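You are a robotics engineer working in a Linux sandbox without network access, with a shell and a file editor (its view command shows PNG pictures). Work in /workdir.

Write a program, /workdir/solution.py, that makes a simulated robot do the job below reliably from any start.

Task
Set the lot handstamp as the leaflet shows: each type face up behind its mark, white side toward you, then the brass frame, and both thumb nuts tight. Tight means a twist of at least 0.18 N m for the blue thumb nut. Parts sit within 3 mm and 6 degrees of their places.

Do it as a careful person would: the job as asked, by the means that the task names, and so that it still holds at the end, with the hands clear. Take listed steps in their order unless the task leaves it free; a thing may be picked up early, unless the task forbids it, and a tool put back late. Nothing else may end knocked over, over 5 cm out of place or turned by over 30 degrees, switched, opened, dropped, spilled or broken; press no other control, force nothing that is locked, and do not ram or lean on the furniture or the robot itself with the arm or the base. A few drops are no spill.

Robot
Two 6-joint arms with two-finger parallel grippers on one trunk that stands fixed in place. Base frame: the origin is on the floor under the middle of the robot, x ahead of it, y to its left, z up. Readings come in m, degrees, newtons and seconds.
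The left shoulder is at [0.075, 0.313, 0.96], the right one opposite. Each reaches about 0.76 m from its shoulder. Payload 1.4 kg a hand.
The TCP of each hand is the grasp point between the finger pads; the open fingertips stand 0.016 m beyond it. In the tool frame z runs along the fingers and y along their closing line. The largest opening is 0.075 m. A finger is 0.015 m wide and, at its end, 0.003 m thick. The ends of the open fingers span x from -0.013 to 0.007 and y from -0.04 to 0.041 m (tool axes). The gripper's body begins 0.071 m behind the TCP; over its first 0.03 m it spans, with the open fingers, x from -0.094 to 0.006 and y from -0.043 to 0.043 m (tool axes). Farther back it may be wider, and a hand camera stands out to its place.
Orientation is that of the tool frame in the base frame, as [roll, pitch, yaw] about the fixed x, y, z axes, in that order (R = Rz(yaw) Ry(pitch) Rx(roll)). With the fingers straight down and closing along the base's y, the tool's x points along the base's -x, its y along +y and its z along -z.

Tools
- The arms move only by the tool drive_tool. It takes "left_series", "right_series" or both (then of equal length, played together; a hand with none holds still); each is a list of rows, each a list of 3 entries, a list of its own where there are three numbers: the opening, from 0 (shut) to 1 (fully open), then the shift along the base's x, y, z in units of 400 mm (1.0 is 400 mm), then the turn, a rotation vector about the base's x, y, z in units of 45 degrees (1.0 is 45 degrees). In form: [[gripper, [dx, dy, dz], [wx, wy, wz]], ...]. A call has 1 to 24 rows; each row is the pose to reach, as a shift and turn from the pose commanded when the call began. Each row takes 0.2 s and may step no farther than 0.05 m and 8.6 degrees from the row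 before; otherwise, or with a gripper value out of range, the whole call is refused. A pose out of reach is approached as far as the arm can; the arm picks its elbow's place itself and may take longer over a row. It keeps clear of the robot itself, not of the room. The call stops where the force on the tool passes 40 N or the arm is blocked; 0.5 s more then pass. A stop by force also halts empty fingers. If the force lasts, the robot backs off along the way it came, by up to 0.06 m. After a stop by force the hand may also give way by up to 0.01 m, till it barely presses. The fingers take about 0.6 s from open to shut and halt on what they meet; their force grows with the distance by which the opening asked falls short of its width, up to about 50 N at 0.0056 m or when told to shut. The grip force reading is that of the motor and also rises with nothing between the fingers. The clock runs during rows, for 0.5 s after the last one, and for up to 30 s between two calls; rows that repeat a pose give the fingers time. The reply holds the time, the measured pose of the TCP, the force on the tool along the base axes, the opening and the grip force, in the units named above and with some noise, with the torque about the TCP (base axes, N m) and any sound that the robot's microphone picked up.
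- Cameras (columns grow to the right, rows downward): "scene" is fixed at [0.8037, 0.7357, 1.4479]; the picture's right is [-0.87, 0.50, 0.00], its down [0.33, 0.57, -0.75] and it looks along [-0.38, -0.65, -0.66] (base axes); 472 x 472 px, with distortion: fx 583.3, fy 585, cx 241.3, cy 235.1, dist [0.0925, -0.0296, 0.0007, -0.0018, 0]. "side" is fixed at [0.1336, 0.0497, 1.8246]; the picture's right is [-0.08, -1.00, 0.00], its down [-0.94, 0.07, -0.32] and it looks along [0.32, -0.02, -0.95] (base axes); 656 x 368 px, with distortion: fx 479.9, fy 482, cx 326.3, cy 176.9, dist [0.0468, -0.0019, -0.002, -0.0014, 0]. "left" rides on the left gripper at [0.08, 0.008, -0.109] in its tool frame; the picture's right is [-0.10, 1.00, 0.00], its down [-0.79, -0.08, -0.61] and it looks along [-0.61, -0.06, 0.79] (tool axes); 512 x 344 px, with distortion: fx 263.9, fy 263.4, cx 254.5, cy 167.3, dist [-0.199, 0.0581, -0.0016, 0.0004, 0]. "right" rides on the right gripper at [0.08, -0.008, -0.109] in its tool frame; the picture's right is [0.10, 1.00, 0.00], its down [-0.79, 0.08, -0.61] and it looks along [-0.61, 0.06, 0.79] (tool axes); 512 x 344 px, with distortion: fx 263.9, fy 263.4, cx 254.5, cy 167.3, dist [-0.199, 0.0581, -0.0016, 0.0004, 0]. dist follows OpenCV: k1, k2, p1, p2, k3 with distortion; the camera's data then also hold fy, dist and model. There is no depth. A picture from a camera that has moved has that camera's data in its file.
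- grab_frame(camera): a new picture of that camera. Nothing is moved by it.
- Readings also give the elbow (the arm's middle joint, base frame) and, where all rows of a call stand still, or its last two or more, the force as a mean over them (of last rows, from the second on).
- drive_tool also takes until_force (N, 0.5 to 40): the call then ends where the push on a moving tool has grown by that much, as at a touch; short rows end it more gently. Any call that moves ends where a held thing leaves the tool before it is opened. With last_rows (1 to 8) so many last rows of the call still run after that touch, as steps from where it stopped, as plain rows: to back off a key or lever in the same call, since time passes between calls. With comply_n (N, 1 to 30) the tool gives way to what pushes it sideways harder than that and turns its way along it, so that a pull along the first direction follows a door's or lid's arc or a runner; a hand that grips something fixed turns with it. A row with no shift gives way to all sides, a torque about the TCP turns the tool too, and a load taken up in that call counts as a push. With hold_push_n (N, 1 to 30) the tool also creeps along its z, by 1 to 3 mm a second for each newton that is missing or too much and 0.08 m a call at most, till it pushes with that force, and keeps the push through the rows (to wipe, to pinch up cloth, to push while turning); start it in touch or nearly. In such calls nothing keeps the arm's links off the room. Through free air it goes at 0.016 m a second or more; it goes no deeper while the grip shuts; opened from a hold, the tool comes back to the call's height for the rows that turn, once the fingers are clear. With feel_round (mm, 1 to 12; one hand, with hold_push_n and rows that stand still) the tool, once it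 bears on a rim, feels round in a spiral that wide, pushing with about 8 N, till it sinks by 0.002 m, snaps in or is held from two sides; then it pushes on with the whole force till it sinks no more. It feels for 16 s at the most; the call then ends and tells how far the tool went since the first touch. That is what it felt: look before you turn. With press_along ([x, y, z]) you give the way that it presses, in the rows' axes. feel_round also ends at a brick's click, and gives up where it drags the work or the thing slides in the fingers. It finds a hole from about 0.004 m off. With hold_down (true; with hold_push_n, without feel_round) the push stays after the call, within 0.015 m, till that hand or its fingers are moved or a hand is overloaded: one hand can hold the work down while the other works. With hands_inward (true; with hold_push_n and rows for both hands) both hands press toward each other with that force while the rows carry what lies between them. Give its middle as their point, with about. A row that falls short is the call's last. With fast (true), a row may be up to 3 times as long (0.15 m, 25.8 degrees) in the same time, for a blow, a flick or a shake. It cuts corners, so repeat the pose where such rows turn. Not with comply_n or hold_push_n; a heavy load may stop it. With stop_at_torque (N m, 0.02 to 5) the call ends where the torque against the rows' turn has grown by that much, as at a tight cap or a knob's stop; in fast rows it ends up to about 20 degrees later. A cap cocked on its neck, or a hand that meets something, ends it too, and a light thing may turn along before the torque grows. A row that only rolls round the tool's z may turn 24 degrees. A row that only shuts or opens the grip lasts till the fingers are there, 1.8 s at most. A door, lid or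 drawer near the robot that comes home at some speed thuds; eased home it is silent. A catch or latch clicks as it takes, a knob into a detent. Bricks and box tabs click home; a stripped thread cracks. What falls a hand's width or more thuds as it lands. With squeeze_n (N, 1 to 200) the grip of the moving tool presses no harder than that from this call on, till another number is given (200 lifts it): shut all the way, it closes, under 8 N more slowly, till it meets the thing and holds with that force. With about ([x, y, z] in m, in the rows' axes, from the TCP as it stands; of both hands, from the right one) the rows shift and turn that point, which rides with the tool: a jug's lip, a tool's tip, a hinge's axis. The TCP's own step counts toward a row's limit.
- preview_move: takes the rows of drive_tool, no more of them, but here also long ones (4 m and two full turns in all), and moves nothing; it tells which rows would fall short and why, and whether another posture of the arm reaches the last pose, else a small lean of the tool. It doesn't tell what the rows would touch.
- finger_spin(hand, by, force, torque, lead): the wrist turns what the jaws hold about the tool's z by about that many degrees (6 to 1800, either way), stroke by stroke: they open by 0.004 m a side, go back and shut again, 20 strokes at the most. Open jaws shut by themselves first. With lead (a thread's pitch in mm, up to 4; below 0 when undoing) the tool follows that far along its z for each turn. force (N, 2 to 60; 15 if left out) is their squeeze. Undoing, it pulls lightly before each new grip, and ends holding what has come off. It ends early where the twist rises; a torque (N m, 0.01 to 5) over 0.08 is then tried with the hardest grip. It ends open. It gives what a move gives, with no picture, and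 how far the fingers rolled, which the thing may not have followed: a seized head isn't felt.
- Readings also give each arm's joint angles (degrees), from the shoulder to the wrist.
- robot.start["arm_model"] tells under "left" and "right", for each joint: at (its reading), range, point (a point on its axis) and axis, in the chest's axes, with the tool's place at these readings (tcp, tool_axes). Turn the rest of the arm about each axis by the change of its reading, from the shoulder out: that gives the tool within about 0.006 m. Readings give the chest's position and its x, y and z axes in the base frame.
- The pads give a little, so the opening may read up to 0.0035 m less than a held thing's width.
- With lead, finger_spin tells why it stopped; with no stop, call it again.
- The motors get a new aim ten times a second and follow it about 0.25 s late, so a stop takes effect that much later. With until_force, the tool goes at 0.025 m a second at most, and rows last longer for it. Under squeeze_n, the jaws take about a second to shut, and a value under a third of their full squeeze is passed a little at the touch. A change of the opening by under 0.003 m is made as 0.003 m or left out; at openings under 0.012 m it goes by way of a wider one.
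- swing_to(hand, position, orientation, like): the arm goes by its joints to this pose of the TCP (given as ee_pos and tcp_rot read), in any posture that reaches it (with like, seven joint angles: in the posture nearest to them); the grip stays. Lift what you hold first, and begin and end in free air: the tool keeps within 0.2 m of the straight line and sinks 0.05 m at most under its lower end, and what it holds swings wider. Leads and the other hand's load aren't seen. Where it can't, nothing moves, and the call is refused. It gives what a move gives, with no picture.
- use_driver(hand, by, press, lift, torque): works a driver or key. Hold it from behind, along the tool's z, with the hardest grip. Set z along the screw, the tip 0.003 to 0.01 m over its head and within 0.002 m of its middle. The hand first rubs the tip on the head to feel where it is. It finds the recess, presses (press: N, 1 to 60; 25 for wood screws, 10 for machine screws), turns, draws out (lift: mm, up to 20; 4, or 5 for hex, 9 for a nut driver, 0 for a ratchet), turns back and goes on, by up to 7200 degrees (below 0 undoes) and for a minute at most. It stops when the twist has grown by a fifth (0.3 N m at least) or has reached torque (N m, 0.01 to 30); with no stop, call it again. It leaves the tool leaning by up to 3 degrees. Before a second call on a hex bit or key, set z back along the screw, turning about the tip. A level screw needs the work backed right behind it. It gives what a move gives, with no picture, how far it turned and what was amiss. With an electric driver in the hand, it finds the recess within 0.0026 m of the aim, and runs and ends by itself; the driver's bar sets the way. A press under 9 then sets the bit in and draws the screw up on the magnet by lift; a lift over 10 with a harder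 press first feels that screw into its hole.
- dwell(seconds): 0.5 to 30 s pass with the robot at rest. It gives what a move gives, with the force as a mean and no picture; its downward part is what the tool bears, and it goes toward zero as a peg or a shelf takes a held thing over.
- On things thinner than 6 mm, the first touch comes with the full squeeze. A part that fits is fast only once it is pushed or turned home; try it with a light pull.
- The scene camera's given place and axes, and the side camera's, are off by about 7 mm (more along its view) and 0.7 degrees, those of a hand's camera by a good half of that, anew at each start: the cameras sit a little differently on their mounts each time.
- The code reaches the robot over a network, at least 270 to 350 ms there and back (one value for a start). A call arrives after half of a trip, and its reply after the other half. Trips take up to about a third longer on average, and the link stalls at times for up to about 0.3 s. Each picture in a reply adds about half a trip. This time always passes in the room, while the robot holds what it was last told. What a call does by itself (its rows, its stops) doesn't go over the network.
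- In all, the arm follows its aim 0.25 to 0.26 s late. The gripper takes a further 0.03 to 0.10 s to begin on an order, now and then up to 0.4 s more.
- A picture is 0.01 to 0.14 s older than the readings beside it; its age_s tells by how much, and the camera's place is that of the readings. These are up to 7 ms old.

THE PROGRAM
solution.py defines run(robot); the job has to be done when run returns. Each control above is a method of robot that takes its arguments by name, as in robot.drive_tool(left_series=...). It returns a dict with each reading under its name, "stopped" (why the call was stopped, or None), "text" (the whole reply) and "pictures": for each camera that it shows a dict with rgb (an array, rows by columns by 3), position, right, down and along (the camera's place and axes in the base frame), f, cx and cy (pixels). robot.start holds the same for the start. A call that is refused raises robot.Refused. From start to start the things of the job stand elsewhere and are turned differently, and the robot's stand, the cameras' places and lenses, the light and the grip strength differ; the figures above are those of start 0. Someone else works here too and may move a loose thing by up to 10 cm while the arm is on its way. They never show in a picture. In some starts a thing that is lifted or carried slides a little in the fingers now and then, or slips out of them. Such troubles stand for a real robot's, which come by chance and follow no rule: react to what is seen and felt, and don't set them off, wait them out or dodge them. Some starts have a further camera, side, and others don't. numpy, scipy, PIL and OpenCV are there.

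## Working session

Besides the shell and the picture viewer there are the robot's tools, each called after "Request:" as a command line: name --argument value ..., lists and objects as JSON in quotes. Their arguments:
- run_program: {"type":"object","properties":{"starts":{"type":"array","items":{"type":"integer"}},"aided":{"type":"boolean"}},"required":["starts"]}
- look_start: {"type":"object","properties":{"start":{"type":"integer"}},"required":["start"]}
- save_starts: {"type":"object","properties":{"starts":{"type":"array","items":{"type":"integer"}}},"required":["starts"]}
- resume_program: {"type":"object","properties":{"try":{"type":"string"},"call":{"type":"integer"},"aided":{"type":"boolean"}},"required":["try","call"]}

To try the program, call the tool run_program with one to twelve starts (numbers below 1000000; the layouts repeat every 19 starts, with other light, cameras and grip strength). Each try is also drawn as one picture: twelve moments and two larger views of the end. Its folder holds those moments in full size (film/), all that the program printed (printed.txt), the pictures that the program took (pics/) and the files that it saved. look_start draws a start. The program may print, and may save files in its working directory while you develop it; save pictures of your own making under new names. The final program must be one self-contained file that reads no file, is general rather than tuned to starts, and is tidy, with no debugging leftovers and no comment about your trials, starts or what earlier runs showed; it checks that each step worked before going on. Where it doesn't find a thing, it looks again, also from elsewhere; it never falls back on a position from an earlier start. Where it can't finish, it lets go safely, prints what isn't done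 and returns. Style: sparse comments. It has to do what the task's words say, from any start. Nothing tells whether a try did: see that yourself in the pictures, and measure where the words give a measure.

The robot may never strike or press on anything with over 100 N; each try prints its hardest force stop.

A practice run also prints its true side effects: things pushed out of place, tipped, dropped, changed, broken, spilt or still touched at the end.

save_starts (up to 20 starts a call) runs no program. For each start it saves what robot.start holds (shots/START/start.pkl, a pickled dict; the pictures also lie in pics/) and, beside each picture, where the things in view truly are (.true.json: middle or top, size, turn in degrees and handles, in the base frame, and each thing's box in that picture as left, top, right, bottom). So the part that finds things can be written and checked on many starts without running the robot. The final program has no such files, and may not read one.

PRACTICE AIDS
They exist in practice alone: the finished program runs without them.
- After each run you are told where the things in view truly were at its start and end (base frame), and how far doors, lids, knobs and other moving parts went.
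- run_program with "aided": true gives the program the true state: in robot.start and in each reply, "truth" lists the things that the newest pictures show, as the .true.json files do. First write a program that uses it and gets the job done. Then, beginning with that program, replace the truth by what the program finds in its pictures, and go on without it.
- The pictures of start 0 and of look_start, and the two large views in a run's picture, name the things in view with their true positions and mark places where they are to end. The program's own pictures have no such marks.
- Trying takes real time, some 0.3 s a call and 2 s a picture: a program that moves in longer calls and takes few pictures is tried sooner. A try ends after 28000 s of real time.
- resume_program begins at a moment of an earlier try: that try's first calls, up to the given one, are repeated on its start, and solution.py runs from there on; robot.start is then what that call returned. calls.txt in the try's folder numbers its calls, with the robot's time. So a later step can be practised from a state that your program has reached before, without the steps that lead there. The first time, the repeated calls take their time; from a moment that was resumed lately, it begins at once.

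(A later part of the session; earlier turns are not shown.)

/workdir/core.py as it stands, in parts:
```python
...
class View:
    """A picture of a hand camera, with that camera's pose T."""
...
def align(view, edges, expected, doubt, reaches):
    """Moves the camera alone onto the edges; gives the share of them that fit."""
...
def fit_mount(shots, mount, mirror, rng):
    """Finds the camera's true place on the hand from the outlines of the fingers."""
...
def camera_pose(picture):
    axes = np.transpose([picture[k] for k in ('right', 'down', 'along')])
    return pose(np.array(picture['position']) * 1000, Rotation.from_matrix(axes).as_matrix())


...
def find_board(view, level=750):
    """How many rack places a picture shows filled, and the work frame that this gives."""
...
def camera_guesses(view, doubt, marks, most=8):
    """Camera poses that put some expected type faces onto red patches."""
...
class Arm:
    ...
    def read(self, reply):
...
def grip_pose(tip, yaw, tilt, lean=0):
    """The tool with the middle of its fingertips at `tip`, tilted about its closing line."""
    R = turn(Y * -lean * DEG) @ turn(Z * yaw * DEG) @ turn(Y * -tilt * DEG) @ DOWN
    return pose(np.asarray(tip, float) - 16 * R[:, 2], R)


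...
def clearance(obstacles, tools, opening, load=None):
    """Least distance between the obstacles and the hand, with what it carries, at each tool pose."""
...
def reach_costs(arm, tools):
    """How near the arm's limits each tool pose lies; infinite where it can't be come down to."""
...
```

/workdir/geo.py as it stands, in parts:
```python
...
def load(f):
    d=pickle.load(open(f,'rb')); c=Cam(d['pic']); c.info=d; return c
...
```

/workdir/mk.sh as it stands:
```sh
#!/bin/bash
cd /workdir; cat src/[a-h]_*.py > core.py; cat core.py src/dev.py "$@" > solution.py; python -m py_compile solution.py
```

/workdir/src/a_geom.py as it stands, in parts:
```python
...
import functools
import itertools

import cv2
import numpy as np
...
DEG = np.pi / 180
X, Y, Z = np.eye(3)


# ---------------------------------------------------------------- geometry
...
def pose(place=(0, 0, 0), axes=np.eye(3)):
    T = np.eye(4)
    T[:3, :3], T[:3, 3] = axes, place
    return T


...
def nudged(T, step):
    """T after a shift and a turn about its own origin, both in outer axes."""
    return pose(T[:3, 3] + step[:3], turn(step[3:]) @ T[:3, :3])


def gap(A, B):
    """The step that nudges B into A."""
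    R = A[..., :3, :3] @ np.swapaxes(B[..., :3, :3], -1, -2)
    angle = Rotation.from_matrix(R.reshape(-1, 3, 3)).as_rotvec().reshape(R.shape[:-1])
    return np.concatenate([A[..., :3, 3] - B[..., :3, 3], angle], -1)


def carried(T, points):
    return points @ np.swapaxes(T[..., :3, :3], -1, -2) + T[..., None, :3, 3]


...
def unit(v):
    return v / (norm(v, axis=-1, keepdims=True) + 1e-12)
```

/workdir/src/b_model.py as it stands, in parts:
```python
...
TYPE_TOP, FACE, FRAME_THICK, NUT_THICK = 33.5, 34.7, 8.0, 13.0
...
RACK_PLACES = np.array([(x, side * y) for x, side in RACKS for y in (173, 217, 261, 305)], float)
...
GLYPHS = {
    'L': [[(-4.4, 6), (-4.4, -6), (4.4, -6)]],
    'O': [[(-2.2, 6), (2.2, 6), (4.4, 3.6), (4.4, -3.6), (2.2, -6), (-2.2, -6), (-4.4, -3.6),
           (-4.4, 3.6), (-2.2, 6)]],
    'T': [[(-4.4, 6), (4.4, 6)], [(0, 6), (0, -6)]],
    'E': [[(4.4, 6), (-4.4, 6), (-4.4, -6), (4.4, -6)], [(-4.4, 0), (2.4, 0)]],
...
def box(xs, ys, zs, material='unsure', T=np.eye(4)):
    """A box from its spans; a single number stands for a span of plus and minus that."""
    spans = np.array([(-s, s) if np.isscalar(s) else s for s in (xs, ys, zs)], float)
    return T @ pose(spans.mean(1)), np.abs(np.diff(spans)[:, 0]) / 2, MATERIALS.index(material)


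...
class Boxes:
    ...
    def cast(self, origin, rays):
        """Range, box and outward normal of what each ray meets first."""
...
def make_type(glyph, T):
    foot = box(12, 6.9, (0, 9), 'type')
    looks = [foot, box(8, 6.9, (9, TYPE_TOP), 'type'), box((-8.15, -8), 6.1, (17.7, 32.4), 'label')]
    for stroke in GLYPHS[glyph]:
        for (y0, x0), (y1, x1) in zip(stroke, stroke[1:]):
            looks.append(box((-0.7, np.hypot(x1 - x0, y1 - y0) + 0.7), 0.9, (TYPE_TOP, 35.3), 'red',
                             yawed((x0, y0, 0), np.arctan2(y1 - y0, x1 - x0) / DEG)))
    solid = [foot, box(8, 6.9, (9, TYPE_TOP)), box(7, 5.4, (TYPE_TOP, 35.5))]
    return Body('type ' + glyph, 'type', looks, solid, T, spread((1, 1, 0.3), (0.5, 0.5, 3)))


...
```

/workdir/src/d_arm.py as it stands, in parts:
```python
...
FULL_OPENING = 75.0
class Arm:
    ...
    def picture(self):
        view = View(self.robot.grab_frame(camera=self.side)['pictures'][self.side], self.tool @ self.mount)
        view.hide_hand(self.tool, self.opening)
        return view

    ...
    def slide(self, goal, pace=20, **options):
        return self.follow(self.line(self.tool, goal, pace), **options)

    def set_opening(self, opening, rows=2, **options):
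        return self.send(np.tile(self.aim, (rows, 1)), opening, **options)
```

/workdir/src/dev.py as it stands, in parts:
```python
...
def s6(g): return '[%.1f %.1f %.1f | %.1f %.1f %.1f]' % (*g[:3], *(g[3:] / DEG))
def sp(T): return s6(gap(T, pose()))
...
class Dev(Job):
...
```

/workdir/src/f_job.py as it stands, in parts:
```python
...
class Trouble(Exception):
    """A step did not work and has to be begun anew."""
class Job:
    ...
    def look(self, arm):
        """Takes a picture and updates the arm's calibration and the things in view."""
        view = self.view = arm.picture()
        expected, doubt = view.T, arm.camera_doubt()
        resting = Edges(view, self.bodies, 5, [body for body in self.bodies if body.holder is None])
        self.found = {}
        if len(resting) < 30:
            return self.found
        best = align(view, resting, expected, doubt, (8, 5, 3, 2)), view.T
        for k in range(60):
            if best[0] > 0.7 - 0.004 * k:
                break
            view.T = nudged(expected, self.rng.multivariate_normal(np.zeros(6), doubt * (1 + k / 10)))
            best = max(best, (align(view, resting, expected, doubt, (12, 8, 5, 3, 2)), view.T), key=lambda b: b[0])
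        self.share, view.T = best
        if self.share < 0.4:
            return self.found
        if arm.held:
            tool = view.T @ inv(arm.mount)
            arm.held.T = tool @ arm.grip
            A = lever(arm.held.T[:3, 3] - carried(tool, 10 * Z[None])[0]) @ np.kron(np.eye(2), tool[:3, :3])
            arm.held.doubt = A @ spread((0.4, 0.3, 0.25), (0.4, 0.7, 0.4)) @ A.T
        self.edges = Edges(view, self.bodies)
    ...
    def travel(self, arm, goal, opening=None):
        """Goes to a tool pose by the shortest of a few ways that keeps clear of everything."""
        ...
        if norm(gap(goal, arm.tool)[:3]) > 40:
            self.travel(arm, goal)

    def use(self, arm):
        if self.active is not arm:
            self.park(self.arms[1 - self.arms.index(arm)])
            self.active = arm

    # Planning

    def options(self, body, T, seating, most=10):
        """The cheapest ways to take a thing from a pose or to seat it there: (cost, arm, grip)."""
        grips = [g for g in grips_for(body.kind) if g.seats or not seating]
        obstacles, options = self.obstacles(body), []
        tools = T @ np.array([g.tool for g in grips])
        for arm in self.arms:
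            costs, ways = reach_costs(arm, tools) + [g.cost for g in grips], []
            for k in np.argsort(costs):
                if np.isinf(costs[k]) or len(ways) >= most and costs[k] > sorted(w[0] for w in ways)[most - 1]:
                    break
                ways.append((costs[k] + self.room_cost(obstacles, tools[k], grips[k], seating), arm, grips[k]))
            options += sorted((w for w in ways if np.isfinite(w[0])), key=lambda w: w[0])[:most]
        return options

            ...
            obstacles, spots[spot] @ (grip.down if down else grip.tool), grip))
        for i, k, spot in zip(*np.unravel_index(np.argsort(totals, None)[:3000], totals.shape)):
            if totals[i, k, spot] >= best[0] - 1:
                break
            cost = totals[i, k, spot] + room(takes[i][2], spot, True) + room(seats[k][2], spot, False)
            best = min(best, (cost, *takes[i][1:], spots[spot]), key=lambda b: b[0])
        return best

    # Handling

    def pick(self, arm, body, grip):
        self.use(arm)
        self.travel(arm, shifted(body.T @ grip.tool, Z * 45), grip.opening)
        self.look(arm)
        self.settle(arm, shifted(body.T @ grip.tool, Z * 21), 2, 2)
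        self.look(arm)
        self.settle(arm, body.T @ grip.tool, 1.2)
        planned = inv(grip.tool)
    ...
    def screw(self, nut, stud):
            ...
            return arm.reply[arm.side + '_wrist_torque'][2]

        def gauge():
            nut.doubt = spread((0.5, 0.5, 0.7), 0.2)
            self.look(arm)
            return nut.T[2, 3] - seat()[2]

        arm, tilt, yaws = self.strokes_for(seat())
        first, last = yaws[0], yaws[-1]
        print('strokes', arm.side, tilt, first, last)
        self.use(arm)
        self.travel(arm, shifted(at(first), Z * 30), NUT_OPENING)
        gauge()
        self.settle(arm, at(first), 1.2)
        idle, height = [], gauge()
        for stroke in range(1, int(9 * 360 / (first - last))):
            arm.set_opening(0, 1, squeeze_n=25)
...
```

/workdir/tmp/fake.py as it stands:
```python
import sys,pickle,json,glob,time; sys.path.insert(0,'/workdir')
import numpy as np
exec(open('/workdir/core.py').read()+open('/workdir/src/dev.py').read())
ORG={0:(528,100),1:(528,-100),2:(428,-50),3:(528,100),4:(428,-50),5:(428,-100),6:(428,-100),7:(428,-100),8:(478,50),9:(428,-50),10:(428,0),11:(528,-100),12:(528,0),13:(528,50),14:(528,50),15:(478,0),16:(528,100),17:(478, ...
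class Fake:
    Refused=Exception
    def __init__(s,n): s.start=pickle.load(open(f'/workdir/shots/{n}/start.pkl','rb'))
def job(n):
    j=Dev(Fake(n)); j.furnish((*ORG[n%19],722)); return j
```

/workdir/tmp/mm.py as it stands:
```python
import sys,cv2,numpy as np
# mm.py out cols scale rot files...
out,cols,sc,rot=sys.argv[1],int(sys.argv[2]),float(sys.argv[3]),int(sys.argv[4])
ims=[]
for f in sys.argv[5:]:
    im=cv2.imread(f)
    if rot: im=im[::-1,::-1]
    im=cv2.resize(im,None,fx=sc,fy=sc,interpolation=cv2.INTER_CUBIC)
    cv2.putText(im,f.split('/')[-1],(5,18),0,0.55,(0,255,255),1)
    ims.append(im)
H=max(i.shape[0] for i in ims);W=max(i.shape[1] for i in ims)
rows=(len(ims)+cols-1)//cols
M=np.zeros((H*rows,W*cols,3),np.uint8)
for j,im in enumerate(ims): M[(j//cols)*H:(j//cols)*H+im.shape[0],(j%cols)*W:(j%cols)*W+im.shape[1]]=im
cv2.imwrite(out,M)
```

```bash
cd /workdir; cat > tmp/tr.py <<'E'
exec(open('/workdir/tmp/fake.py').read())
import os
def truth(n):
    out={}
    for f in glob.glob(f'/workdir/shots/{n}/pics/*.true.json'):
        for t in json.load(open(f))['things']:
            c=np.array(t.get('centre',t.get('top',[0,0,0])))*1000-(*ORG[n%19],722)
            k=t['name']
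            if 'nut' in k: k+=' a' if c[1]>-230 else ' b'
            out[k]=(c,t.get('yaw'),t.get('tilt'))
    return out
if __name__=='__main__':
  ref=truth(0)
  for k,v in ref.items(): print(k,v)
  for n in list(range(19))+list(range(100,120)):
    t=truth(n); s=[]
    for k,v in t.items():
        if 'carton' in k: continue
        if k not in ref: s.append('NEW %s %s'%(k,v)); continue
        if np.abs(v[0]-ref[k][0]).max()>1.5 or (v[1] is not None and 'nut' not in k and abs(v[1]-ref[k][1])>2) or v[2]: s.append('%s %s %s %s'%(k,*v))
    print(n,n%19,ORG[n%19],'side' in Fake(n).start['pictures'],'; '.join(s))
E
python tmp/tr.py
```

```text
figure nine type (array([-45., 305.,  18.]), -90.0, 0)
figure two type (array([-45., 217.,  18.]), -90.0, 0)
letter l type (array([-45., 173.,  18.]), -90.0, 0)
figure three type (array([ 17., 261.,  18.]), -90.0, 0)
figure seven type (array([ 17., 217.,  18.]), -90.0, 0)
figure four type (array([ 17., 173.,  18.]), -90.0, 0)
letter t type (array([ -45., -261.,   18.]), -90.0, 0)
letter o type (array([ -45., -305.,   18.]), -90.0, 0)
brass clamp frame (array([ 115., -213.,   16.]), -90.0, 0)
blue thumb nut a (array([  25., -195.,    6.]), -90.0, 0)
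blue thumb nut b (array([  25., -265.,    6.]), -90.0, 0)
packing carton front flap (array([ 42., 465., 148.]), None, None)
letter e type (array([-45., 261.,  18.]), -90.0, 0)
figure five type (array([ 17., 305.,  18.]), -90.0, 0)
packing carton right flap (array([102., 380., 144.]), None, None)
figure one type (array([ -45., -217.,   18.]), -90.0, 0)
0 0 (528, 100) True 
1 1 (528, -100) True blue thumb nut a [  18. -181.    6.] 78.0 0; NEW dispatch card (array([  2., 700., -12.]), -87.0, 0)
2 2 (428, -50) True blue thumb nut a [  16. -211.    6.] -50.0 0; NEW stamp leaflet (array([132., 118., 145.]), -90.0, 0); NEW handstamp block (array([ 0.,  0., 22.]), -90.0, 0)
3 3 (528, 100) True letter o type [ -44. -316.   18.] -27.0 0
4 4 (428, -50) True figure four type [ 23. 153.  18.] 6.0 0; blue thumb nut b [  44. -267.    6.] 123.0 0; NEW letter f type (array([ -45., -173.,   18.]), -90.0, 0)
5 5 (428, -100) True figure four type [ 17. 158.  18.] 176.0 0; blue thumb nut b [  43. -250.    6.] -124.0 0; NEW letter f type (array([ -45., -173.,   18.]), -90.0, 0); NEW handstamp block (array([ 0.,  0., 22.]), -90.0, 0)
6 6 (428, -100) True 
7 7 (428, -100) True blue thumb nut a [  13. -183.    6.] 105.0 0
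8 8 (478, 50) True figure nine type [-48. 319.  18.] 12.0 0; blue thumb nut b [  36. -260.    6.] -145.0 0; NEW stamp leaflet (array([132., 118., 145.]), -90.0, 0); NEW handstamp block (array([ 0.,  0., 22.]), -90.0, 0); NEW stamp board (array([66.,  0.,  0.]), -90.0, 0)
9 9 (428, -50) True blue thumb nut a [  38. -182.    6.] -134.0 0; NEW letter f type (array([ -45., -173.,   18.]), -90.0, 0)
10 10 (428, 0) True blue thumb nut a [  20. -176.    6.] 29.0 0; NEW letter f type (array([ -45., -173.,   18.]), -90.0, 0); NEW stamp leaflet (array([132., 118., 145.]), -90.0, 0)
11 11 (528, -100) True blue thumb nut b [  36. -278.    6.] 149.0 0
12 12 (528, 0) True 
13 13 (528, 50) True letter o type [ -45. -314.   18.] 34.0 0; blue thumb nut a [  12. -206.    6.] -29.0 0
14 14 (528, 50) True blue thumb nut a [  45. -213.    6.] -83.0 0
15 15 (478, 0) True NEW stamp leaflet (array([132., 118., 145.]), -90.0, 0); NEW handstamp block (array([ 0.,  0., 22.]), -90.0, 0)
16 16 (528, 100) True letter l type [-45. 157.  19.] 107.0 1; blue thumb nut b [  17. -273.    6.] 131.0 0
17 17 (478, 50) True 
18 18 (478, 50) True 
100 5 (428, -100) True figure four type [ 17. 158.  18.] 176.0 0; blue thumb nut b [  43. -250.    6.] -124.0 0
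101 6 (428, -100) True NEW letter f type (array([ -45., -173.,   18.]), -90.0, 0)
102 7 (428, -100) True blue thumb nut a [  13. -183.    6.] 105.0 0; NEW letter f type (array([ -45., -173.,   18.]), -90.0, 0); NEW stamp leaflet (array([132., 118., 145.]), -90.0, 0); NEW handstamp block (array([ 0.,  0., 22.]), -90.0, 0)
103 8 (478, 50) True figure nine type [-48. 319.  18.] 12.0 0; blue thumb nut b [  36. -260.    6.] -145.0 0; NEW stamp leaflet (array([132., 118., 145.]), -90.0, 0); NEW handstamp block (array([ 0.,  0., 22.]), -90.0, 0); NEW stamp board (array([66.,  0.,  0.]), -90.0, 0)
104 9 (428, -50) True blue thumb nut a [  38. -182.    6.] -134.0 0
105 10 (428, 0) True blue thumb nut a [  20. -176.    6.] 29.0 0; NEW letter f type (array([ -45., -173.,   18.]), -90.0, 0); NEW handstamp block (array([ 0.,  0., 22.]), -90.0, 0); NEW stamp leaflet (array([132., 118., 145.]), -90.0, 0)
106 11 (528, -100) True blue thumb nut b [  36. -278.    6.] 149.0 0
107 12 (528, 0) True NEW dispatch card (array([  2., 700., -12.]), -87.0, 0)
108 13 (528, 50) True letter o type [ -45. -314.   18.] 34.0 0; blue thumb nut a [  12. -206.    6.] -29.0 0
109 14 (528, 50) True blue thumb nut a [  45. -213.    6.] -83.0 0
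110 15 (478, 0) True NEW letter f type (array([ -45., -173.,   18.]), -90.0, 0); NEW stamp leaflet (array([132., 118., 145.]), -90.0, 0)
111 16 (528, 100) True letter l type [-45. 157.  19.] 107.0 1; blue thumb nut b [  17. -273.    6.] 131.0 0
112 17 (478, 50) True NEW letter f type (array([ -45., -173.,   18.]), -90.0, 0); NEW handstamp block (array([ 0.,  0., 22.]), -90.0, 0)
113 18 (478, 50) True NEW stamp leaflet (array([132., 118., 145.]), -90.0, 0); NEW handstamp block (array([ 0.,  0., 22.]), -90.0, 0); NEW stamp board (array([66.,  0.,  0.]), -90.0, 0)
114 0 (528, 100) True 
115 1 (528, -100) True blue thumb nut a [  18. -181.    6.] 78.0 0
116 2 (428, -50) True blue thumb nut a [  16. -211.    6.] -50.0 0; NEW letter f type (array([ -45., -173.,   18.]), -90.0, 0); NEW handstamp block (array([ 0.,  0., 22.]), -90.0, 0)
117 3 (528, 100) True letter o type [ -44. -316.   18.] -27.0 0; NEW stamp leaflet (array([132., 118., 145.]), -90.0, 0); NEW handstamp block (array([ 0.,  0., 22.]), -90.0, 0)
118 4 (428, -50) True figure four type [ 23. 153.  18.] 6.0 0; blue thumb nut b [  44. -267.    6.] 123.0 0; NEW handstamp block (array([ 0.,  0., 22.]), -90.0, 0); NEW stamp leaflet (array([132., 118., 145.]), -90.0, 0); NEW stamp board (array([66.,  0.,  0.]), -90.0, 0)
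119 5 (428, -100) True figure four type [ 17. 158.  18.] 176.0 0; blue thumb nut b [  43. -250.    6.] -124.0 0
```

```bash
cd /workdir; python - <<'E'
import re
s=open('src/b_model.py').read()
s=s.replace("""    for stroke in GLYPHS[glyph]:
        for (y0""","""    if glyph not in GLYPHS:
        looks.append(box(7, 5.4, (TYPE_TOP, 35.3)))
    for stroke in GLYPHS.get(glyph, []):
        for (y0""")
open('src/b_model.py','w').write(s)
s=open('src/f_job.py').read()
s=s.replace("""        best = align(view, resting, expected, doubt, (8, 5, 3, 2)), view.T
        for k in range(60):
            if best[0] > 0.7 - 0.004 * k:
                break
            view.T = nudged(expected, self.rng.multivariate_normal(np.zeros(6), doubt * (1 + k / 10)))
            best = max(best, (align(view, resting, expected, doubt, (12, 8, 5, 3, 2)), view.T), key=lambda b: b[0])
""","""
        def tried(start, reaches):
            view.T = start
            return align(view, resting, expected, doubt, reaches), view.T

        faces = np.array([carried(b.T, FACE * Z[None])[0] for b in self.bodies if b.kind == 'type']).reshape(-1, 3)
        best = tried(expected, (8, 5, 3, 2))
        if best[0] < 0.7 or np.trace(doubt[:3, :3]) > 200:
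            view.T = expected
            guesses = camera_guesses(view, 2 * doubt, faces)
            best = max([best] + [tried(T, (8, 5, 3, 2)) for T in guesses], key=first)
        for k in range(60):
            if best[0] > 0.7 - 0.004 * k:
                break
            start = nudged(best[1] if k % 2 else expected,
                           self.rng.multivariate_normal(np.zeros(6), doubt * (0.1 if k % 2 else 1 + k / 10)))
            best = max(best, tried(start, (12, 8, 5, 3, 2)), key=first)
""")
s=s.replace("""    # Planning
""","""    def view_from(self, target, distance, arms=None, facing=None, whim=0, spare=15, opening=FULL_OPENING):
        \"\"\"Brings a hand to where its camera sees a point that lies some way beyond the fingertips.\"\"\"
        yaws, tilts, ranges = np.array(list(itertools.product(range(-120, 121, 20), range(-20, 41, 15), (1, 1.35)))).T
        tools = np.array([grip_pose(target, *way[:2]) @ pose(-Z * distance * way[2]) for way in zip(yaws, tilts, ranges)])
        taste = (yaws / 60) ** 2 if facing is None else 12 * np.sin((yaws - facing) * DEG) ** 2
        taste = taste + ((tilts - 12) / 20) ** 2 + 6 * (ranges - 1) + whim * self.rng.random(len(tools))
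        arms, obstacles = arms or self.arms, self.obstacles()
        costs = np.array([reach_costs(arm, tools) + taste + 1.5 * (arm is not self.active) for arm in arms])
        for k, i in zip(*np.unravel_index(np.argsort(costs, None)[:np.isfinite(costs).sum()], costs.shape)):
            eye = (tools[i] @ arms[k].mount)[:3, 3]
            if (clearance(obstacles, tools[i:i + 1], opening)[0] > spare
                    and obstacles.cast(eye, unit(target - eye)[None])[0][0] > norm(target - eye) - 45):
                self.use(arms[k])
                self.travel(arms[k], tools[i], opening)
                return arms[k]
        raise Trouble('no place to look from')

    # Planning
""")
s=s.replace("""    # Handling
""","""    def find_work(self):
        \"\"\"Places the work frame roughly, from the red type faces in their racks.\"\"\"
        pictures = self.robot.start['pictures']
        for attempt in range(4):
            finds = {name: find_board(View(p, camera_pose(p))) for name, p in pictures.items()}
            good = [T for name, (filled, T) in finds.items() if filled >= 7 and (attempt or name not in ('left', 'right'))]
            if good:
                origin = nudged(good[0], np.mean([gap(T, good[0]) for T in good], 0))
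                for arm in self.arms:
                    arm.base = inv(origin)
                return
            for arm in self.arms[:attempt]:
                arm.slide(grip_pose((330, (260 - 40 * attempt) * arm.mirror, 1020), -15 * arm.mirror, 0))
            pictures = {name: self.robot.grab_frame(camera=name)['pictures'][name] for name in pictures}
        raise Trouble('the stamp board was not found')

    def calibrate(self, arm):
        \"\"\"Fits a hand's camera to its fingers, and the arm to the board.\"\"\"
        rack = np.r_[RACK_PLACES[RACK_PLACES[:, 1] * arm.mirror > 0].mean(0), FACE] - 30 * arm.mirror * Y
        for whim in (0, 3, 6, 9):
            self.view_from(rack, 150, [arm], whim=whim, spare=40, opening=30)
            shots = [(arm.picture(), arm.opening)]
            arm.set_opening(FULL_OPENING)
            score, arm.mount = fit_mount(shots + [(arm.picture(), arm.opening)], arm.mount, arm.mirror, self.rng)
            print('mount', score)
            if self.look(arm):
                return
        raise Trouble('the %s camera does not make out the board' % arm.side)

    # Handling
""")
s=s.replace("key=lambda b: b[0]","key=first").replace("key=lambda w: w[0]","key=first")
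s=s.replace("first, last = yaws[0], yaws[-1]","begin, last = yaws[0], yaws[-1]")
open('src/f_job.py','w').write(s)
s=open('src/a_geom.py').read()
s=s.replace("import itertools\n","import itertools\nimport operator\n").replace("X, Y, Z = np.eye(3)\n","X, Y, Z = np.eye(3)\nfirst = operator.itemgetter(0)\n")
open('src/a_geom.py','w').write(s)
E
cat > src/x9.py <<'E'
def main(robot):
    j = Dev(robot); j.find_work()
    j.bodies += [make_type('?', pose((*p, 0))) for p in RACK_PLACES]
    for a in j.arms:
        m0 = a.mount; t = time.process_time(); j.calibrate(a); print('mount', s6(gap(a.mount, m0)), 'cpu %.1f' % (time.process_time() - t))
        rack = np.r_[RACK_PLACES[RACK_PLACES[:, 1] * a.mirror > 0].mean(0), FACE]
        j.view_from(rack, 70, [a], opening=30); shots = [(a.picture(), a.opening)]; a.set_opening(75)
        sc, m = fit_mount(shots + [(a.picture(), a.opening)], m0, a.mirror, j.rng); print('mount2 %.2f' % sc, s6(gap(m, m0)))
        j.look(a)
        if a.mirror < 0:
            j.view_from(np.array([80., -220, 15]), 110, [a]); j.look(a)
        j.view_from(np.array([0., 0, 25]), 60, [a]); j.look(a)
    print(sp(inv(a.base)))
E
./mk.sh src/x9.py; grep -n "first" src/d_arm.py src/c_vision*.py src/b_model.py | head -30
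```

```text
src/d_arm.py:145:        for first in range(0, len(aims), 24):
src/d_arm.py:146:            steps = gap(self.forward(aims[first:first + 24])[0], self.forward(self.aim)[0])
src/d_arm.py:148:                    for s, o in zip(steps, openings[first:])]
src/d_arm.py:150:            self.aim, self.asked = aims[first:first + 24][-1], openings[first:first + 24][-1]
src/c_vision.py:128:            reach, first, normal = scene.cast(view.place, rays + aside * pixels / view.focal[0])
src/c_vision.py:129:            colours.append(LOG_COLOURS[scene.material[first], (normal[:, 2] < 0.7).astype(int)])
src/c_vision.py:130:            kinds.append(np.where(np.isfinite(reach), scene.material[first], UNSURE))
src/c_vision.py:187:    before, first = poses.copy(), view.T.copy()
src/c_vision.py:196:        ride = view.T @ inv(first)
src/c_vision2.py:60:    for first in itertools.product(range(len(marks)), range(len(spots))):
src/c_vision2.py:61:        step, C, merit, pair, free = np.zeros(6), doubt, 0, first, np.ones((len(marks), len(spots)), bool)
src/b_model.py:84:        """Range, box and outward normal of what each ray meets first."""
src/b_model.py:92:        each, first = np.arange(len(rays)), enter.argmin(1)
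src/b_model.py:93:        axis = lo[each, first].argmax(1)
src/b_model.py:94:        return enter[each, first], first, -self.T[first, :3, axis] * np.sign(d[each, first, axis])[:, None]
```

```bash
cd /workdir; sed -i 's/key=first/key=by_first/g; s/begin, last = yaws/first, last = yaws/' src/f_job.py; sed -i 's/^first = operator/by_first = operator/' src/a_geom.py; ./mk.sh src/x9.py
```

```text
(no output)
```

Request:
run_program --starts '[100,103,106,108,111,114]'

```text
start 100: the program ran to its end; ended at 47 s after 29 calls; force stops 0; side effects: none; picture: runs/031_start100/film.png
truly, at the start (base frame, m): figure nine type middle [0.383, 0.205, 0.74], turned -90.0 degrees; figure two type middle [0.383, 0.117, 0.74], turned -90.0 degrees; letter l type middle [0.383, 0.073, 0.74], turned -90.0 degrees; figure three type middle [0.445, 0.161, 0.74], turned -90.0 degrees; figure seven type middle [0.445, 0.117, 0.74], turned -90.0 degrees; figure four type middle [0.445, 0.058, 0.74], turned 176.0 degrees; letter t type middle [0.383, -0.361, 0.74], turned -90.0 degrees; letter o type middle [0.383, -0.405, 0.74], turned -90.0 degrees; brass clamp frame middle [0.543, -0.313, 0.738], turned -90.0 degrees; blue thumb nut middle [0.453, -0.295, 0.728], turned -90.0 degrees; blue thumb nut middle [0.471, -0.35, 0.728], turned -124.0 degrees; packing carton front flap middle [0.47, 0.365, 0.87], turned to 6.0 degrees (shut -90.0, open 60.0); packing carton left flap middle [0.53, 0.45, 0.866], turned to 7.0 degrees (shut -90.0, open 60.0); packing carton right flap middle [0.53, 0.28, 0.866], turned to 5.0 degrees (shut -90.0, open 60.0); packing carton back flap middle [0.589, 0.365, 0.87], turned to 4.0 degrees (shut -90.0, open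 60.0); packing carton middle [0.53, 0.365, 0.773], turned -90.0 degrees
truly, at the end (base frame, m): figure nine type middle [0.383, 0.205, 0.74], turned -90.0 degrees; figure two type middle [0.383, 0.117, 0.74], turned -90.0 degrees; letter l type middle [0.383, 0.073, 0.74], turned -90.0 degrees; figure three type middle [0.445, 0.161, 0.74], turned -90.0 degrees; figure seven type middle [0.445, 0.117, 0.74], turned -90.0 degrees; figure four type middle [0.445, 0.058, 0.74], turned 176.0 degrees; letter t type middle [0.383, -0.361, 0.74], turned -90.0 degrees; letter o type middle [0.383, -0.405, 0.74], turned -90.0 degrees; brass clamp frame middle [0.543, -0.313, 0.738], turned -90.0 degrees; blue thumb nut middle [0.453, -0.295, 0.728], turned -90.0 degrees; blue thumb nut middle [0.471, -0.35, 0.728], turned -124.0 degrees; handstamp block middle [0.428, -0.1, 0.744], turned -90.0 degrees; stamp board middle [0.494, -0.1, 0.722], turned -90.0 degrees; stamp leaflet middle [0.56, 0.018, 0.867], turned -90.0 degrees; letter f type middle [0.383, -0.273, 0.74], turned -90.0 degrees; figure one type middle [0.383, -0.317, 0.74], turned -90.0 degrees
truly, parts that move: packing carton front flap turns from -90 (shut) to 60 (open) degrees: 6 at the start, 6 to 6 on the way, 6 at the end; packing carton left flap turns from -90 (shut) to 60 (open) degrees: 7 at the start, 7 to 7 on the way, 7 at the end; packing carton right flap turns from -90 (shut) to 60 (open) degrees: 5 at the start, 5 to 5 on the way, 5 at the end; packing carton back flap turns from -90 (shut) to 60 (open) degrees: 4 at the start, 4 to 4 on the way, 4 at the end
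mount 0.7528375634365034
  k001 l t9 0.81 [-0.6 19.9 2.2 | 2.4 5.3 2.2] block:92/256 
mount [-4.3 1.3 3.1 | 0.3 0.1 -0.3] cpu 1.0
mount2 0.70 [-4.2 1.3 2.8 | 0.3 0.1 -0.3]
  k002 l t15 0.84 [2.5 -1.5 -0.2 | -0.0 0.3 -0.2] block:90/221 
  k003 l t19 0.85 [2.8 2.9 -3.3 | 0.7 -0.0 -0.0] block:98/371 
mount 0.7385071155851524
  k004 r t32 0.76 [-2.1 5.3 8.0 | -0.9 -3.6 -0.3] block:86/267 
mount [-4.5 -1.4 3.6 | -0.1 -0.1 -0.0] cpu 0.7
mount2 0.75 [-4.6 -1.4 3.6 | -0.0 -0.1 -0.1]
  k005 r t38 0.83 [-0.1 1.2 0.2 | 0.1 0.1 0.2] block:90/261 
  k006 r t42 0.69 [-0.8 -1.1 -2.2 | 0.1 0.0 -0.1] block:98/95 
  k007 r t46 0.80 [-1.3 -2.8 -1.8 | -0.6 0.0 0.0] block:91/486 
[440.8 -101.3 721.2 | 0.1 0.6 0.1]

start 103: the program ran to its end; ended at 42 s after 28 calls; force stops 0; side effects: none; picture: runs/031_start103/film.png
truly, at the start (base frame, m): figure nine type middle [0.43, 0.369, 0.74], turned 12.0 degrees; figure two type middle [0.433, 0.267, 0.74], turned -90.0 degrees; letter l type middle [0.433, 0.223, 0.74], turned -90.0 degrees; figure three type middle [0.495, 0.311, 0.74], turned -90.0 degrees; figure seven type middle [0.495, 0.267, 0.74], turned -90.0 degrees; figure four type middle [0.495, 0.223, 0.74], turned -90.0 degrees; letter t type middle [0.433, -0.211, 0.74], turned -90.0 degrees; letter o type middle [0.433, -0.255, 0.74], turned -90.0 degrees; brass clamp frame middle [0.593, -0.163, 0.738], turned -90.0 degrees; blue thumb nut middle [0.503, -0.145, 0.728], turned -90.0 degrees; blue thumb nut middle [0.514, -0.21, 0.728], turned -145.0 degrees; letter e type middle [0.433, 0.311, 0.74], turned -90.0 degrees; stamp leaflet middle [0.61, 0.168, 0.867], turned -90.0 degrees; handstamp block middle [0.478, 0.05, 0.744], turned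 -90.0 degrees; figure five type middle [0.495, 0.355, 0.74], turned -90.0 degrees; stamp board middle [0.544, 0.05, 0.722], turned -90.0 degrees
truly, at the end (base frame, m): figure nine type middle [0.43, 0.369, 0.74], turned 12.0 degrees; figure two type middle [0.433, 0.267, 0.74], turned -90.0 degrees; letter l type middle [0.433, 0.223, 0.74], turned -90.0 degrees; figure three type middle [0.495, 0.311, 0.74], turned -90.0 degrees; figure seven type middle [0.495, 0.267, 0.74], turned -90.0 degrees; figure four type middle [0.495, 0.223, 0.74], turned -90.0 degrees; letter t type middle [0.433, -0.211, 0.74], turned -90.0 degrees; letter o type middle [0.433, -0.255, 0.74], turned -90.0 degrees; brass clamp frame middle [0.593, -0.163, 0.738], turned -90.0 degrees; blue thumb nut middle [0.503, -0.145, 0.728], turned -90.0 degrees; blue thumb nut middle [0.514, -0.21, 0.728], turned -145.0 degrees; handstamp block middle [0.478, 0.05, 0.744], turned -90.0 degrees; stamp board middle [0.544, 0.05, 0.722], turned -90.0 degrees; letter f type middle [0.433, -0.123, 0.74], turned -90.0 degrees; stamp leaflet middle [0.61, 0.168, 0.867], turned -90.0 degrees; figure one type middle [0.433, -0.167, 0.74], turned -90.0 degrees
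truly, parts that move: packing carton right flap turns from -90 (shut) to 60 (open) degrees: 5 at the start, 5 to 5 on the way, 5 at the end; packing carton front flap turns from -90 (shut) to 60 (open) degrees: 6 at the start, 6 to 6 on the way, 6 at the end; packing carton left flap turns from -90 (shut) to 60 (open) degrees: 7 at the start, 7 to 7 on the way, 7 at the end
mount 0.7181325858183834
  k001 l t6 0.78 [-16.1 15.7 19.0 | -0.6 3.0 -0.4] block:87/247 
mount [-3.8 1.7 2.7 | -0.1 0.2 0.1] cpu 0.7
mount2 0.58 [-3.8 2.0 2.8 | -0.0 0.2 0.2]
  k002 l t12 0.75 [2.3 -0.4 -0.1 | -0.0 0.1 -0.0] block:89/213 
  k003 l t17 0.85 [5.3 5.2 -1.8 | 0.8 0.2 0.2] block:90/478 
mount 0.7023151331932748
  k004 r t28 0.78 [-13.5 13.3 20.0 | -1.3 0.3 3.0] block:85/256 
mount [0.9 3.5 4.1 | 0.1 -0.3 0.3] cpu 0.7
mount2 0.49 [1.1 3.2 3.8 | 0.0 -0.3 0.2]
  k005 r t34 0.81 [-0.1 0.8 0.4 | 0.1 -0.0 0.3] block:88/266 
  k006 r t38 0.70 [-0.2 -2.6 -1.1 | -0.1 0.0 -0.1] block:98/106 
  k007 r t42 0.84 [3.3 -2.7 -0.8 | -0.5 0.2 0.0] block:94/363 
[474.1 50.4 722.4 | 0.3 0.4 0.4]

start 106: the program ran to its end; ended at 44 s after 29 calls; force stops 0; side effects: none; picture: runs/031_start106/film.png
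truly, at the start (base frame, m): figure nine type middle [0.483, 0.205, 0.74], turned -90.0 degrees; figure two type middle [0.483, 0.117, 0.74], turned -90.0 degrees; letter l type middle [0.483, 0.073, 0.74], turned -90.0 degrees; figure three type middle [0.545, 0.161, 0.74], turned -90.0 degrees; figure seven type middle [0.545, 0.117, 0.74], turned -90.0 degrees; figure four type middle [0.545, 0.073, 0.74], turned -90.0 degrees; letter t type middle [0.483, -0.361, 0.74], turned -90.0 degrees; letter o type middle [0.483, -0.405, 0.74], turned -90.0 degrees; brass clamp frame middle [0.643, -0.313, 0.738], turned -90.0 degrees; blue thumb nut middle [0.553, -0.295, 0.728], turned -90.0 degrees; blue thumb nut middle [0.564, -0.378, 0.728], turned 149.0 degrees; packing carton front flap middle [0.57, 0.365, 0.87], turned to 6.0 degrees (shut -90.0, open 60.0); packing carton left flap middle [0.63, 0.45, 0.866], turned to 7.0 degrees (shut -90.0, open 60.0); packing carton right flap middle [0.63, 0.28, 0.866], turned to 5.0 degrees (shut -90.0, open 60.0); letter e type middle [0.483, 0.161, 0.74], turned -90.0 degrees; figure one type middle [0.483, -0.317, 0.74], turned -90.0 degrees
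truly, at the end (base frame, m): figure nine type middle [0.483, 0.205, 0.74], turned -90.0 degrees; figure two type middle [0.483, 0.117, 0.74], turned -90.0 degrees; letter l type middle [0.483, 0.073, 0.74], turned -90.0 degrees; figure three type middle [0.545, 0.161, 0.74], turned -90.0 degrees; figure seven type middle [0.545, 0.117, 0.74], turned -90.0 degrees; figure four type middle [0.545, 0.073, 0.74], turned -90.0 degrees; letter t type middle [0.483, -0.361, 0.74], turned -90.0 degrees; letter o type middle [0.483, -0.405, 0.74], turned -90.0 degrees; brass clamp frame middle [0.643, -0.313, 0.738], turned -90.0 degrees; blue thumb nut middle [0.553, -0.295, 0.728], turned -90.0 degrees; blue thumb nut middle [0.564, -0.378, 0.728], turned 149.0 degrees; handstamp block middle [0.528, -0.1, 0.744], turned -90.0 degrees; stamp board middle [0.594, -0.1, 0.722], turned -90.0 degrees; stamp leaflet middle [0.66, 0.018, 0.867], turned -90.0 degrees; letter f type middle [0.483, -0.273, 0.74], turned -90.0 degrees; figure one type middle [0.483, -0.317, 0.74], turned -90.0 degrees
truly, parts that move: packing carton front flap turns from -90 (shut) to 60 (open) degrees: 6 at the start, 6 to 6 on the way, 6 at the end; packing carton left flap turns from -90 (shut) to 60 (open) degrees: 7 at the start, 7 to 7 on the way, 7 at the end; packing carton right flap turns from -90 (shut) to 60 (open) degrees: 5 at the start, 5 to 5 on the way, 5 at the end
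mount 0.7611399989404465
  k001 l t8 0.80 [-2.2 6.2 -6.4 | 1.3 0.6 -0.6] block:85/269 
mount [2.9 1.9 -0.8 | -0.0 -0.4 -0.3] cpu 0.7
mount2 0.71 [2.8 1.9 -0.9 | -0.0 -0.4 -0.3]
  k002 l t13 0.83 [0.6 -2.4 1.5 | -0.0 0.0 -0.2] block:90/231 
  k003 l t18 0.91 [4.3 3.2 -4.2 | 0.8 0.2 0.1] block:97/311 
mount 0.7997380318424132
  k004 r t31 0.82 [-2.6 -0.6 -5.8 | -2.5 3.9 4.5] block:89/267 
mount [-1.3 -1.0 0.2 | 0.1 -0.1 -0.1] cpu 0.8
mount2 0.72 [-1.3 -1.0 -0.2 | 0.1 -0.0 -0.2]
  k005 r t36 0.81 [1.9 2.4 -0.6 | 0.1 0.1 0.4] block:90/267 
  k006 r t40 0.77 [-0.6 -4.6 -1.0 | -0.5 0.2 -0.3] block:93/103 
  k007 r t43 0.77 [0.9 -4.2 -0.0 | -0.5 -0.0 0.0] block:92/471 
[510.3 -105.1 723.0 | 0.0 0.4 -0.2]

start 108: the program ran to its end; ended at 44 s after 28 calls; force stops 0; side effects: none; picture: runs/031_start108/film.png
truly, at the start (base frame, m): figure nine type middle [0.483, 0.355, 0.74], turned -90.0 degrees; figure two type middle [0.483, 0.267, 0.74], turned -90.0 degrees; letter l type middle [0.483, 0.223, 0.74], turned -90.0 degrees; figure three type middle [0.545, 0.311, 0.74], turned -90.0 degrees; figure seven type middle [0.545, 0.267, 0.74], turned -90.0 degrees; figure four type middle [0.545, 0.223, 0.74], turned -90.0 degrees; letter t type middle [0.483, -0.211, 0.74], turned -90.0 degrees; letter o type middle [0.483, -0.264, 0.74], turned 34.0 degrees; brass clamp frame middle [0.643, -0.163, 0.738], turned -90.0 degrees; blue thumb nut middle [0.54, -0.156, 0.728], turned -29.0 degrees; blue thumb nut middle [0.553, -0.215, 0.728], turned -90.0 degrees; packing carton front flap middle [0.57, 0.515, 0.87], turned to 6.0 degrees (shut -90.0, open 60.0); packing carton left flap middle [0.63, 0.6, 0.866], turned to 7.0 degrees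 (shut -90.0, open 60.0); packing carton right flap middle [0.63, 0.431, 0.866], turned to 5.0 degrees (shut -90.0, open 60.0); letter e type middle [0.483, 0.311, 0.74], turned -90.0 degrees; figure five type middle [0.545, 0.355, 0.74], turned -90.0 degrees
truly, at the end (base frame, m): figure nine type middle [0.483, 0.355, 0.74], turned -90.0 degrees; figure two type middle [0.483, 0.267, 0.74], turned -90.0 degrees; letter l type middle [0.483, 0.223, 0.74], turned -90.0 degrees; figure three type middle [0.545, 0.311, 0.74], turned -90.0 degrees; figure seven type middle [0.545, 0.267, 0.74], turned -90.0 degrees; figure four type middle [0.545, 0.223, 0.74], turned -90.0 degrees; letter t type middle [0.483, -0.211, 0.74], turned -90.0 degrees; letter o type middle [0.483, -0.264, 0.74], turned 34.0 degrees; brass clamp frame middle [0.643, -0.163, 0.738], turned -90.0 degrees; blue thumb nut middle [0.54, -0.156, 0.728], turned -29.0 degrees; blue thumb nut middle [0.553, -0.215, 0.728], turned -90.0 degrees; handstamp block middle [0.528, 0.05, 0.744], turned -90.0 degrees; stamp board middle [0.594, 0.05, 0.722], turned -90.0 degrees; letter f type middle [0.483, -0.123, 0.74], turned -90.0 degrees; stamp leaflet middle [0.66, 0.168, 0.867], turned -90.0 degrees; figure one type middle [0.483, -0.167, 0.74], turned -90.0 degrees
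truly, parts that move: packing carton front flap turns from -90 (shut) to 60 (open) degrees: 6 at the start, 6 to 6 on the way, 6 at the end; packing carton left flap turns from -90 (shut) to 60 (open) degrees: 7 at the start, 7 to 7 on the way, 7 at the end; packing carton right flap turns from -90 (shut) to 60 (open) degrees: 5 at the start, 5 to 5 on the way, 5 at the end
mount 0.7526000006840624
  k001 l t8 0.83 [-3.3 -4.8 8.6 | 1.0 -2.0 -3.1] block:88/267 
mount [-2.4 1.6 3.5 | 0.1 -0.0 -0.1] cpu 0.7
mount2 0.62 [-2.3 1.8 3.5 | 0.2 -0.1 -0.1]
  k002 l t14 0.84 [0.0 -2.5 0.1 | -0.0 0.2 -0.2] block:91/225 
  k003 l t18 0.88 [4.0 3.3 -2.9 | 0.9 0.2 0.1] block:96/379 
mount 0.7126129258396605
  k004 r t30 0.79 [-6.0 -7.6 5.8 | 0.7 0.4 -3.6] block:91/254 
mount [4.4 -0.1 -2.0 | -0.2 -0.4 -0.3] cpu 0.7
mount2 0.70 [4.3 0.0 -1.5 | -0.2 -0.5 -0.2]
  k005 r t36 0.82 [1.3 1.5 0.6 | 0.0 0.2 0.3] block:88/272 
  k006 r t40 0.73 [0.4 -1.6 -1.2 | 0.1 -0.0 -0.1] block:93/135 
  k007 r t43 0.89 [1.0 -3.0 -1.8 | -0.5 0.1 -0.0] block:93/426 
[524.4 54.7 726.7 | 0.1 0.4 0.0]

start 111: the program ran to its end; ended at 42 s after 28 calls; force stops 0; side effects: none; picture: runs/031_start111/film.png
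truly, at the start (base frame, m): figure nine type middle [0.483, 0.405, 0.74], turned -90.0 degrees; figure two type middle [0.483, 0.317, 0.74], turned -90.0 degrees; letter l type middle [0.483, 0.257, 0.741], turned 107.0 degrees; figure three type middle [0.545, 0.361, 0.74], turned -90.0 degrees; figure seven type middle [0.545, 0.317, 0.74], turned -90.0 degrees; figure four type middle [0.545, 0.273, 0.74], turned -90.0 degrees; letter t type middle [0.483, -0.161, 0.74], turned -90.0 degrees; letter o type middle [0.483, -0.205, 0.74], turned -90.0 degrees; brass clamp frame middle [0.643, -0.113, 0.738], turned -90.0 degrees; blue thumb nut middle [0.553, -0.095, 0.728], turned -90.0 degrees; blue thumb nut middle [0.545, -0.173, 0.728], turned 131.0 degrees; packing carton front flap middle [0.57, 0.565, 0.87], turned to 6.0 degrees (shut -90.0, open 60.0); letter e type middle [0.483, 0.361, 0.74], turned -90.0 degrees; packing carton left flap middle [0.63, 0.65, 0.866], turned to 7.0 degrees (shut -90.0, open 60.0); packing carton right flap middle [0.63, 0.481, 0.866], turned to 5.0 degrees (shut -90.0, open 60.0); figure five type middle [0.545, 0.405, 0.74], turned -90.0 degrees
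truly, at the end (base frame, m): figure nine type middle [0.483, 0.405, 0.74], turned -90.0 degrees; figure two type middle [0.483, 0.317, 0.74], turned -90.0 degrees; letter l type middle [0.483, 0.257, 0.741], turned 107.0 degrees; figure three type middle [0.545, 0.361, 0.74], turned -90.0 degrees; figure seven type middle [0.545, 0.317, 0.74], turned -90.0 degrees; figure four type middle [0.545, 0.273, 0.74], turned -90.0 degrees; letter t type middle [0.483, -0.161, 0.74], turned -90.0 degrees; letter o type middle [0.483, -0.205, 0.74], turned -90.0 degrees; brass clamp frame middle [0.643, -0.113, 0.738], turned -90.0 degrees; blue thumb nut middle [0.553, -0.095, 0.728], turned -90.0 degrees; blue thumb nut middle [0.545, -0.173, 0.728], turned 131.0 degrees; handstamp block middle [0.528, 0.1, 0.744], turned -90.0 degrees; stamp board middle [0.594, 0.1, 0.722], turned -90.0 degrees; letter f type middle [0.483, -0.073, 0.74], turned -90.0 degrees; stamp leaflet middle [0.66, 0.218, 0.867], turned -90.0 degrees; figure one type middle [0.483, -0.117, 0.74], turned -90.0 degrees
truly, parts that move: packing carton front flap turns from -90 (shut) to 60 (open) degrees: 6 at the start, 6 to 6 on the way, 6 at the end; packing carton left flap turns from -90 (shut) to 60 (open) degrees: 7 at the start, 7 to 7 on the way, 7 at the end; packing carton right flap turns from -90 (shut) to 60 (open) degrees: 5 at the start, 5 to 5 on the way, 5 at the end
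mount 0.7564344191089778
  k001 l t8 0.78 [-0.1 4.7 -4.0 | -3.3 -3.3 3.0] block:87/275 
mount [0.6 0.7 -3.1 | 0.1 -0.1 -0.1] cpu 0.8
mount2 0.60 [0.4 0.7 -2.7 | 0.1 -0.1 -0.1]
  k002 l t13 0.85 [-0.5 -2.9 0.2 | -0.0 0.2 -0.2] block:88/236 
  k003 l t18 0.81 [-1.7 2.9 -2.2 | 0.4 0.2 0.0] block:96/335 
mount 0.5972655913167223
  k004 r t29 0.81 [-3.1 -8.0 -9.6 | -0.8 3.6 4.3] block:89/274 
mount [-0.4 2.8 6.7 | -0.1 0.4 -0.2] cpu 0.8
mount2 0.49 [0.1 2.7 6.5 | -0.1 0.3 -0.2]
  k005 r t35 0.82 [0.1 1.3 0.0 | 0.1 0.1 0.4] block:87/268 
  k006 r t38 0.73 [-0.3 -3.4 -1.2 | -0.5 0.1 0.1] block:93/123 
  k007 r t42 0.78 [5.5 -3.7 -4.2 | -1.0 0.4 0.1] block:91/307 
[511.3 105.7 726.2 | 0.5 0.5 0.5]

start 114: the program ran to its end; ended at 42 s after 28 calls; force stops 0; side effects: none; picture: runs/031_start114/film.png
truly, at the start (base frame, m): figure nine type middle [0.483, 0.405, 0.74], turned -90.0 degrees; figure two type middle [0.483, 0.317, 0.74], turned -90.0 degrees; letter l type middle [0.483, 0.273, 0.74], turned -90.0 degrees; figure three type middle [0.545, 0.361, 0.74], turned -90.0 degrees; figure seven type middle [0.545, 0.317, 0.74], turned -90.0 degrees; figure four type middle [0.545, 0.273, 0.74], turned -90.0 degrees; letter t type middle [0.483, -0.161, 0.74], turned -90.0 degrees; letter o type middle [0.483, -0.205, 0.74], turned -90.0 degrees; brass clamp frame middle [0.643, -0.113, 0.738], turned -90.0 degrees; blue thumb nut middle [0.553, -0.095, 0.728], turned -90.0 degrees; blue thumb nut middle [0.553, -0.165, 0.728], turned -90.0 degrees; packing carton front flap middle [0.57, 0.565, 0.87], turned to 6.0 degrees (shut -90.0, open 60.0); letter e type middle [0.483, 0.361, 0.74], turned -90.0 degrees; packing carton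 right flap middle [0.63, 0.48, 0.866], turned to 5.0 degrees (shut -90.0, open 60.0); packing carton left flap middle [0.63, 0.65, 0.866], turned to 7.0 degrees (shut -90.0, open 60.0); figure five type middle [0.545, 0.405, 0.74], turned -90.0 degrees
truly, at the end (base frame, m): figure nine type middle [0.483, 0.405, 0.74], turned -90.0 degrees; figure two type middle [0.483, 0.317, 0.74], turned -90.0 degrees; letter l type middle [0.483, 0.273, 0.74], turned -90.0 degrees; figure three type middle [0.545, 0.361, 0.74], turned -90.0 degrees; figure seven type middle [0.545, 0.317, 0.74], turned -90.0 degrees; figure four type middle [0.545, 0.273, 0.74], turned -90.0 degrees; letter t type middle [0.483, -0.161, 0.74], turned -90.0 degrees; letter o type middle [0.483, -0.205, 0.74], turned -90.0 degrees; brass clamp frame middle [0.643, -0.113, 0.738], turned -90.0 degrees; blue thumb nut middle [0.553, -0.095, 0.728], turned -90.0 degrees; blue thumb nut middle [0.553, -0.165, 0.728], turned -90.0 degrees; handstamp block middle [0.528, 0.1, 0.744], turned -90.0 degrees; stamp board middle [0.594, 0.1, 0.722], turned -90.0 degrees; letter f type middle [0.483, -0.073, 0.74], turned -90.0 degrees; stamp leaflet middle [0.66, 0.218, 0.867], turned -90.0 degrees; figure one type middle [0.483, -0.117, 0.74], turned -90.0 degrees
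truly, parts that move: packing carton front flap turns from -90 (shut) to 60 (open) degrees: 6 at the start, 6 to 6 on the way, 6 at the end; packing carton right flap turns from -90 (shut) to 60 (open) degrees: 5 at the start, 5 to 5 on the way, 5 at the end; packing carton left flap turns from -90 (shut) to 60 (open) degrees: 7 at the start, 7 to 7 on the way, 7 at the end
mount 0.7079795274487133
  k001 l t8 0.74 [20.9 3.3 -13.1 | -0.7 1.4 2.9] block:86/269 
mount [-2.6 -0.4 0.7 | 0.6 0.1 -0.1] cpu 0.7
mount2 0.61 [-2.7 -0.4 0.4 | 0.6 0.2 -0.1]
  k002 l t13 0.74 [2.0 -2.6 -0.8 | -0.1 0.2 -0.2] block:89/236 
  k003 l t18 0.84 [0.6 4.2 -3.1 | 0.8 0.4 -0.0] block:97/346 
mount 0.7688462183575718
  k004 r t29 0.77 [22.1 -5.5 -18.8 | -1.4 2.0 0.5] block:86/273 
mount [4.9 -4.4 -7.9 | -0.1 0.0 0.2] cpu 0.6
mount2 0.72 [4.9 -4.6 -8.3 | -0.1 0.1 0.1]
  k005 r t35 0.82 [0.6 2.0 2.1 | 0.2 -0.0 0.1] block:89/271 
  k006 r t38 0.74 [-0.3 -1.6 -0.6 | -0.0 0.0 -0.1] block:91/140 
  k007 r t42 0.85 [3.2 -4.1 -5.1 | -0.9 0.4 0.1] block:98/295 
[517.8 99.5 722.9 | 0.3 0.6 -0.1]
```

```bash
cd /workdir; python tmp/mm.py tmp/m.jpg 3 0.62 0 runs/031_start111/k00{2,5,6}.jpg runs/031_start103/k00{2,3,7}.jpg runs/031_start108/k00{1,5,6}.jpg
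```

```text
(no output)
```

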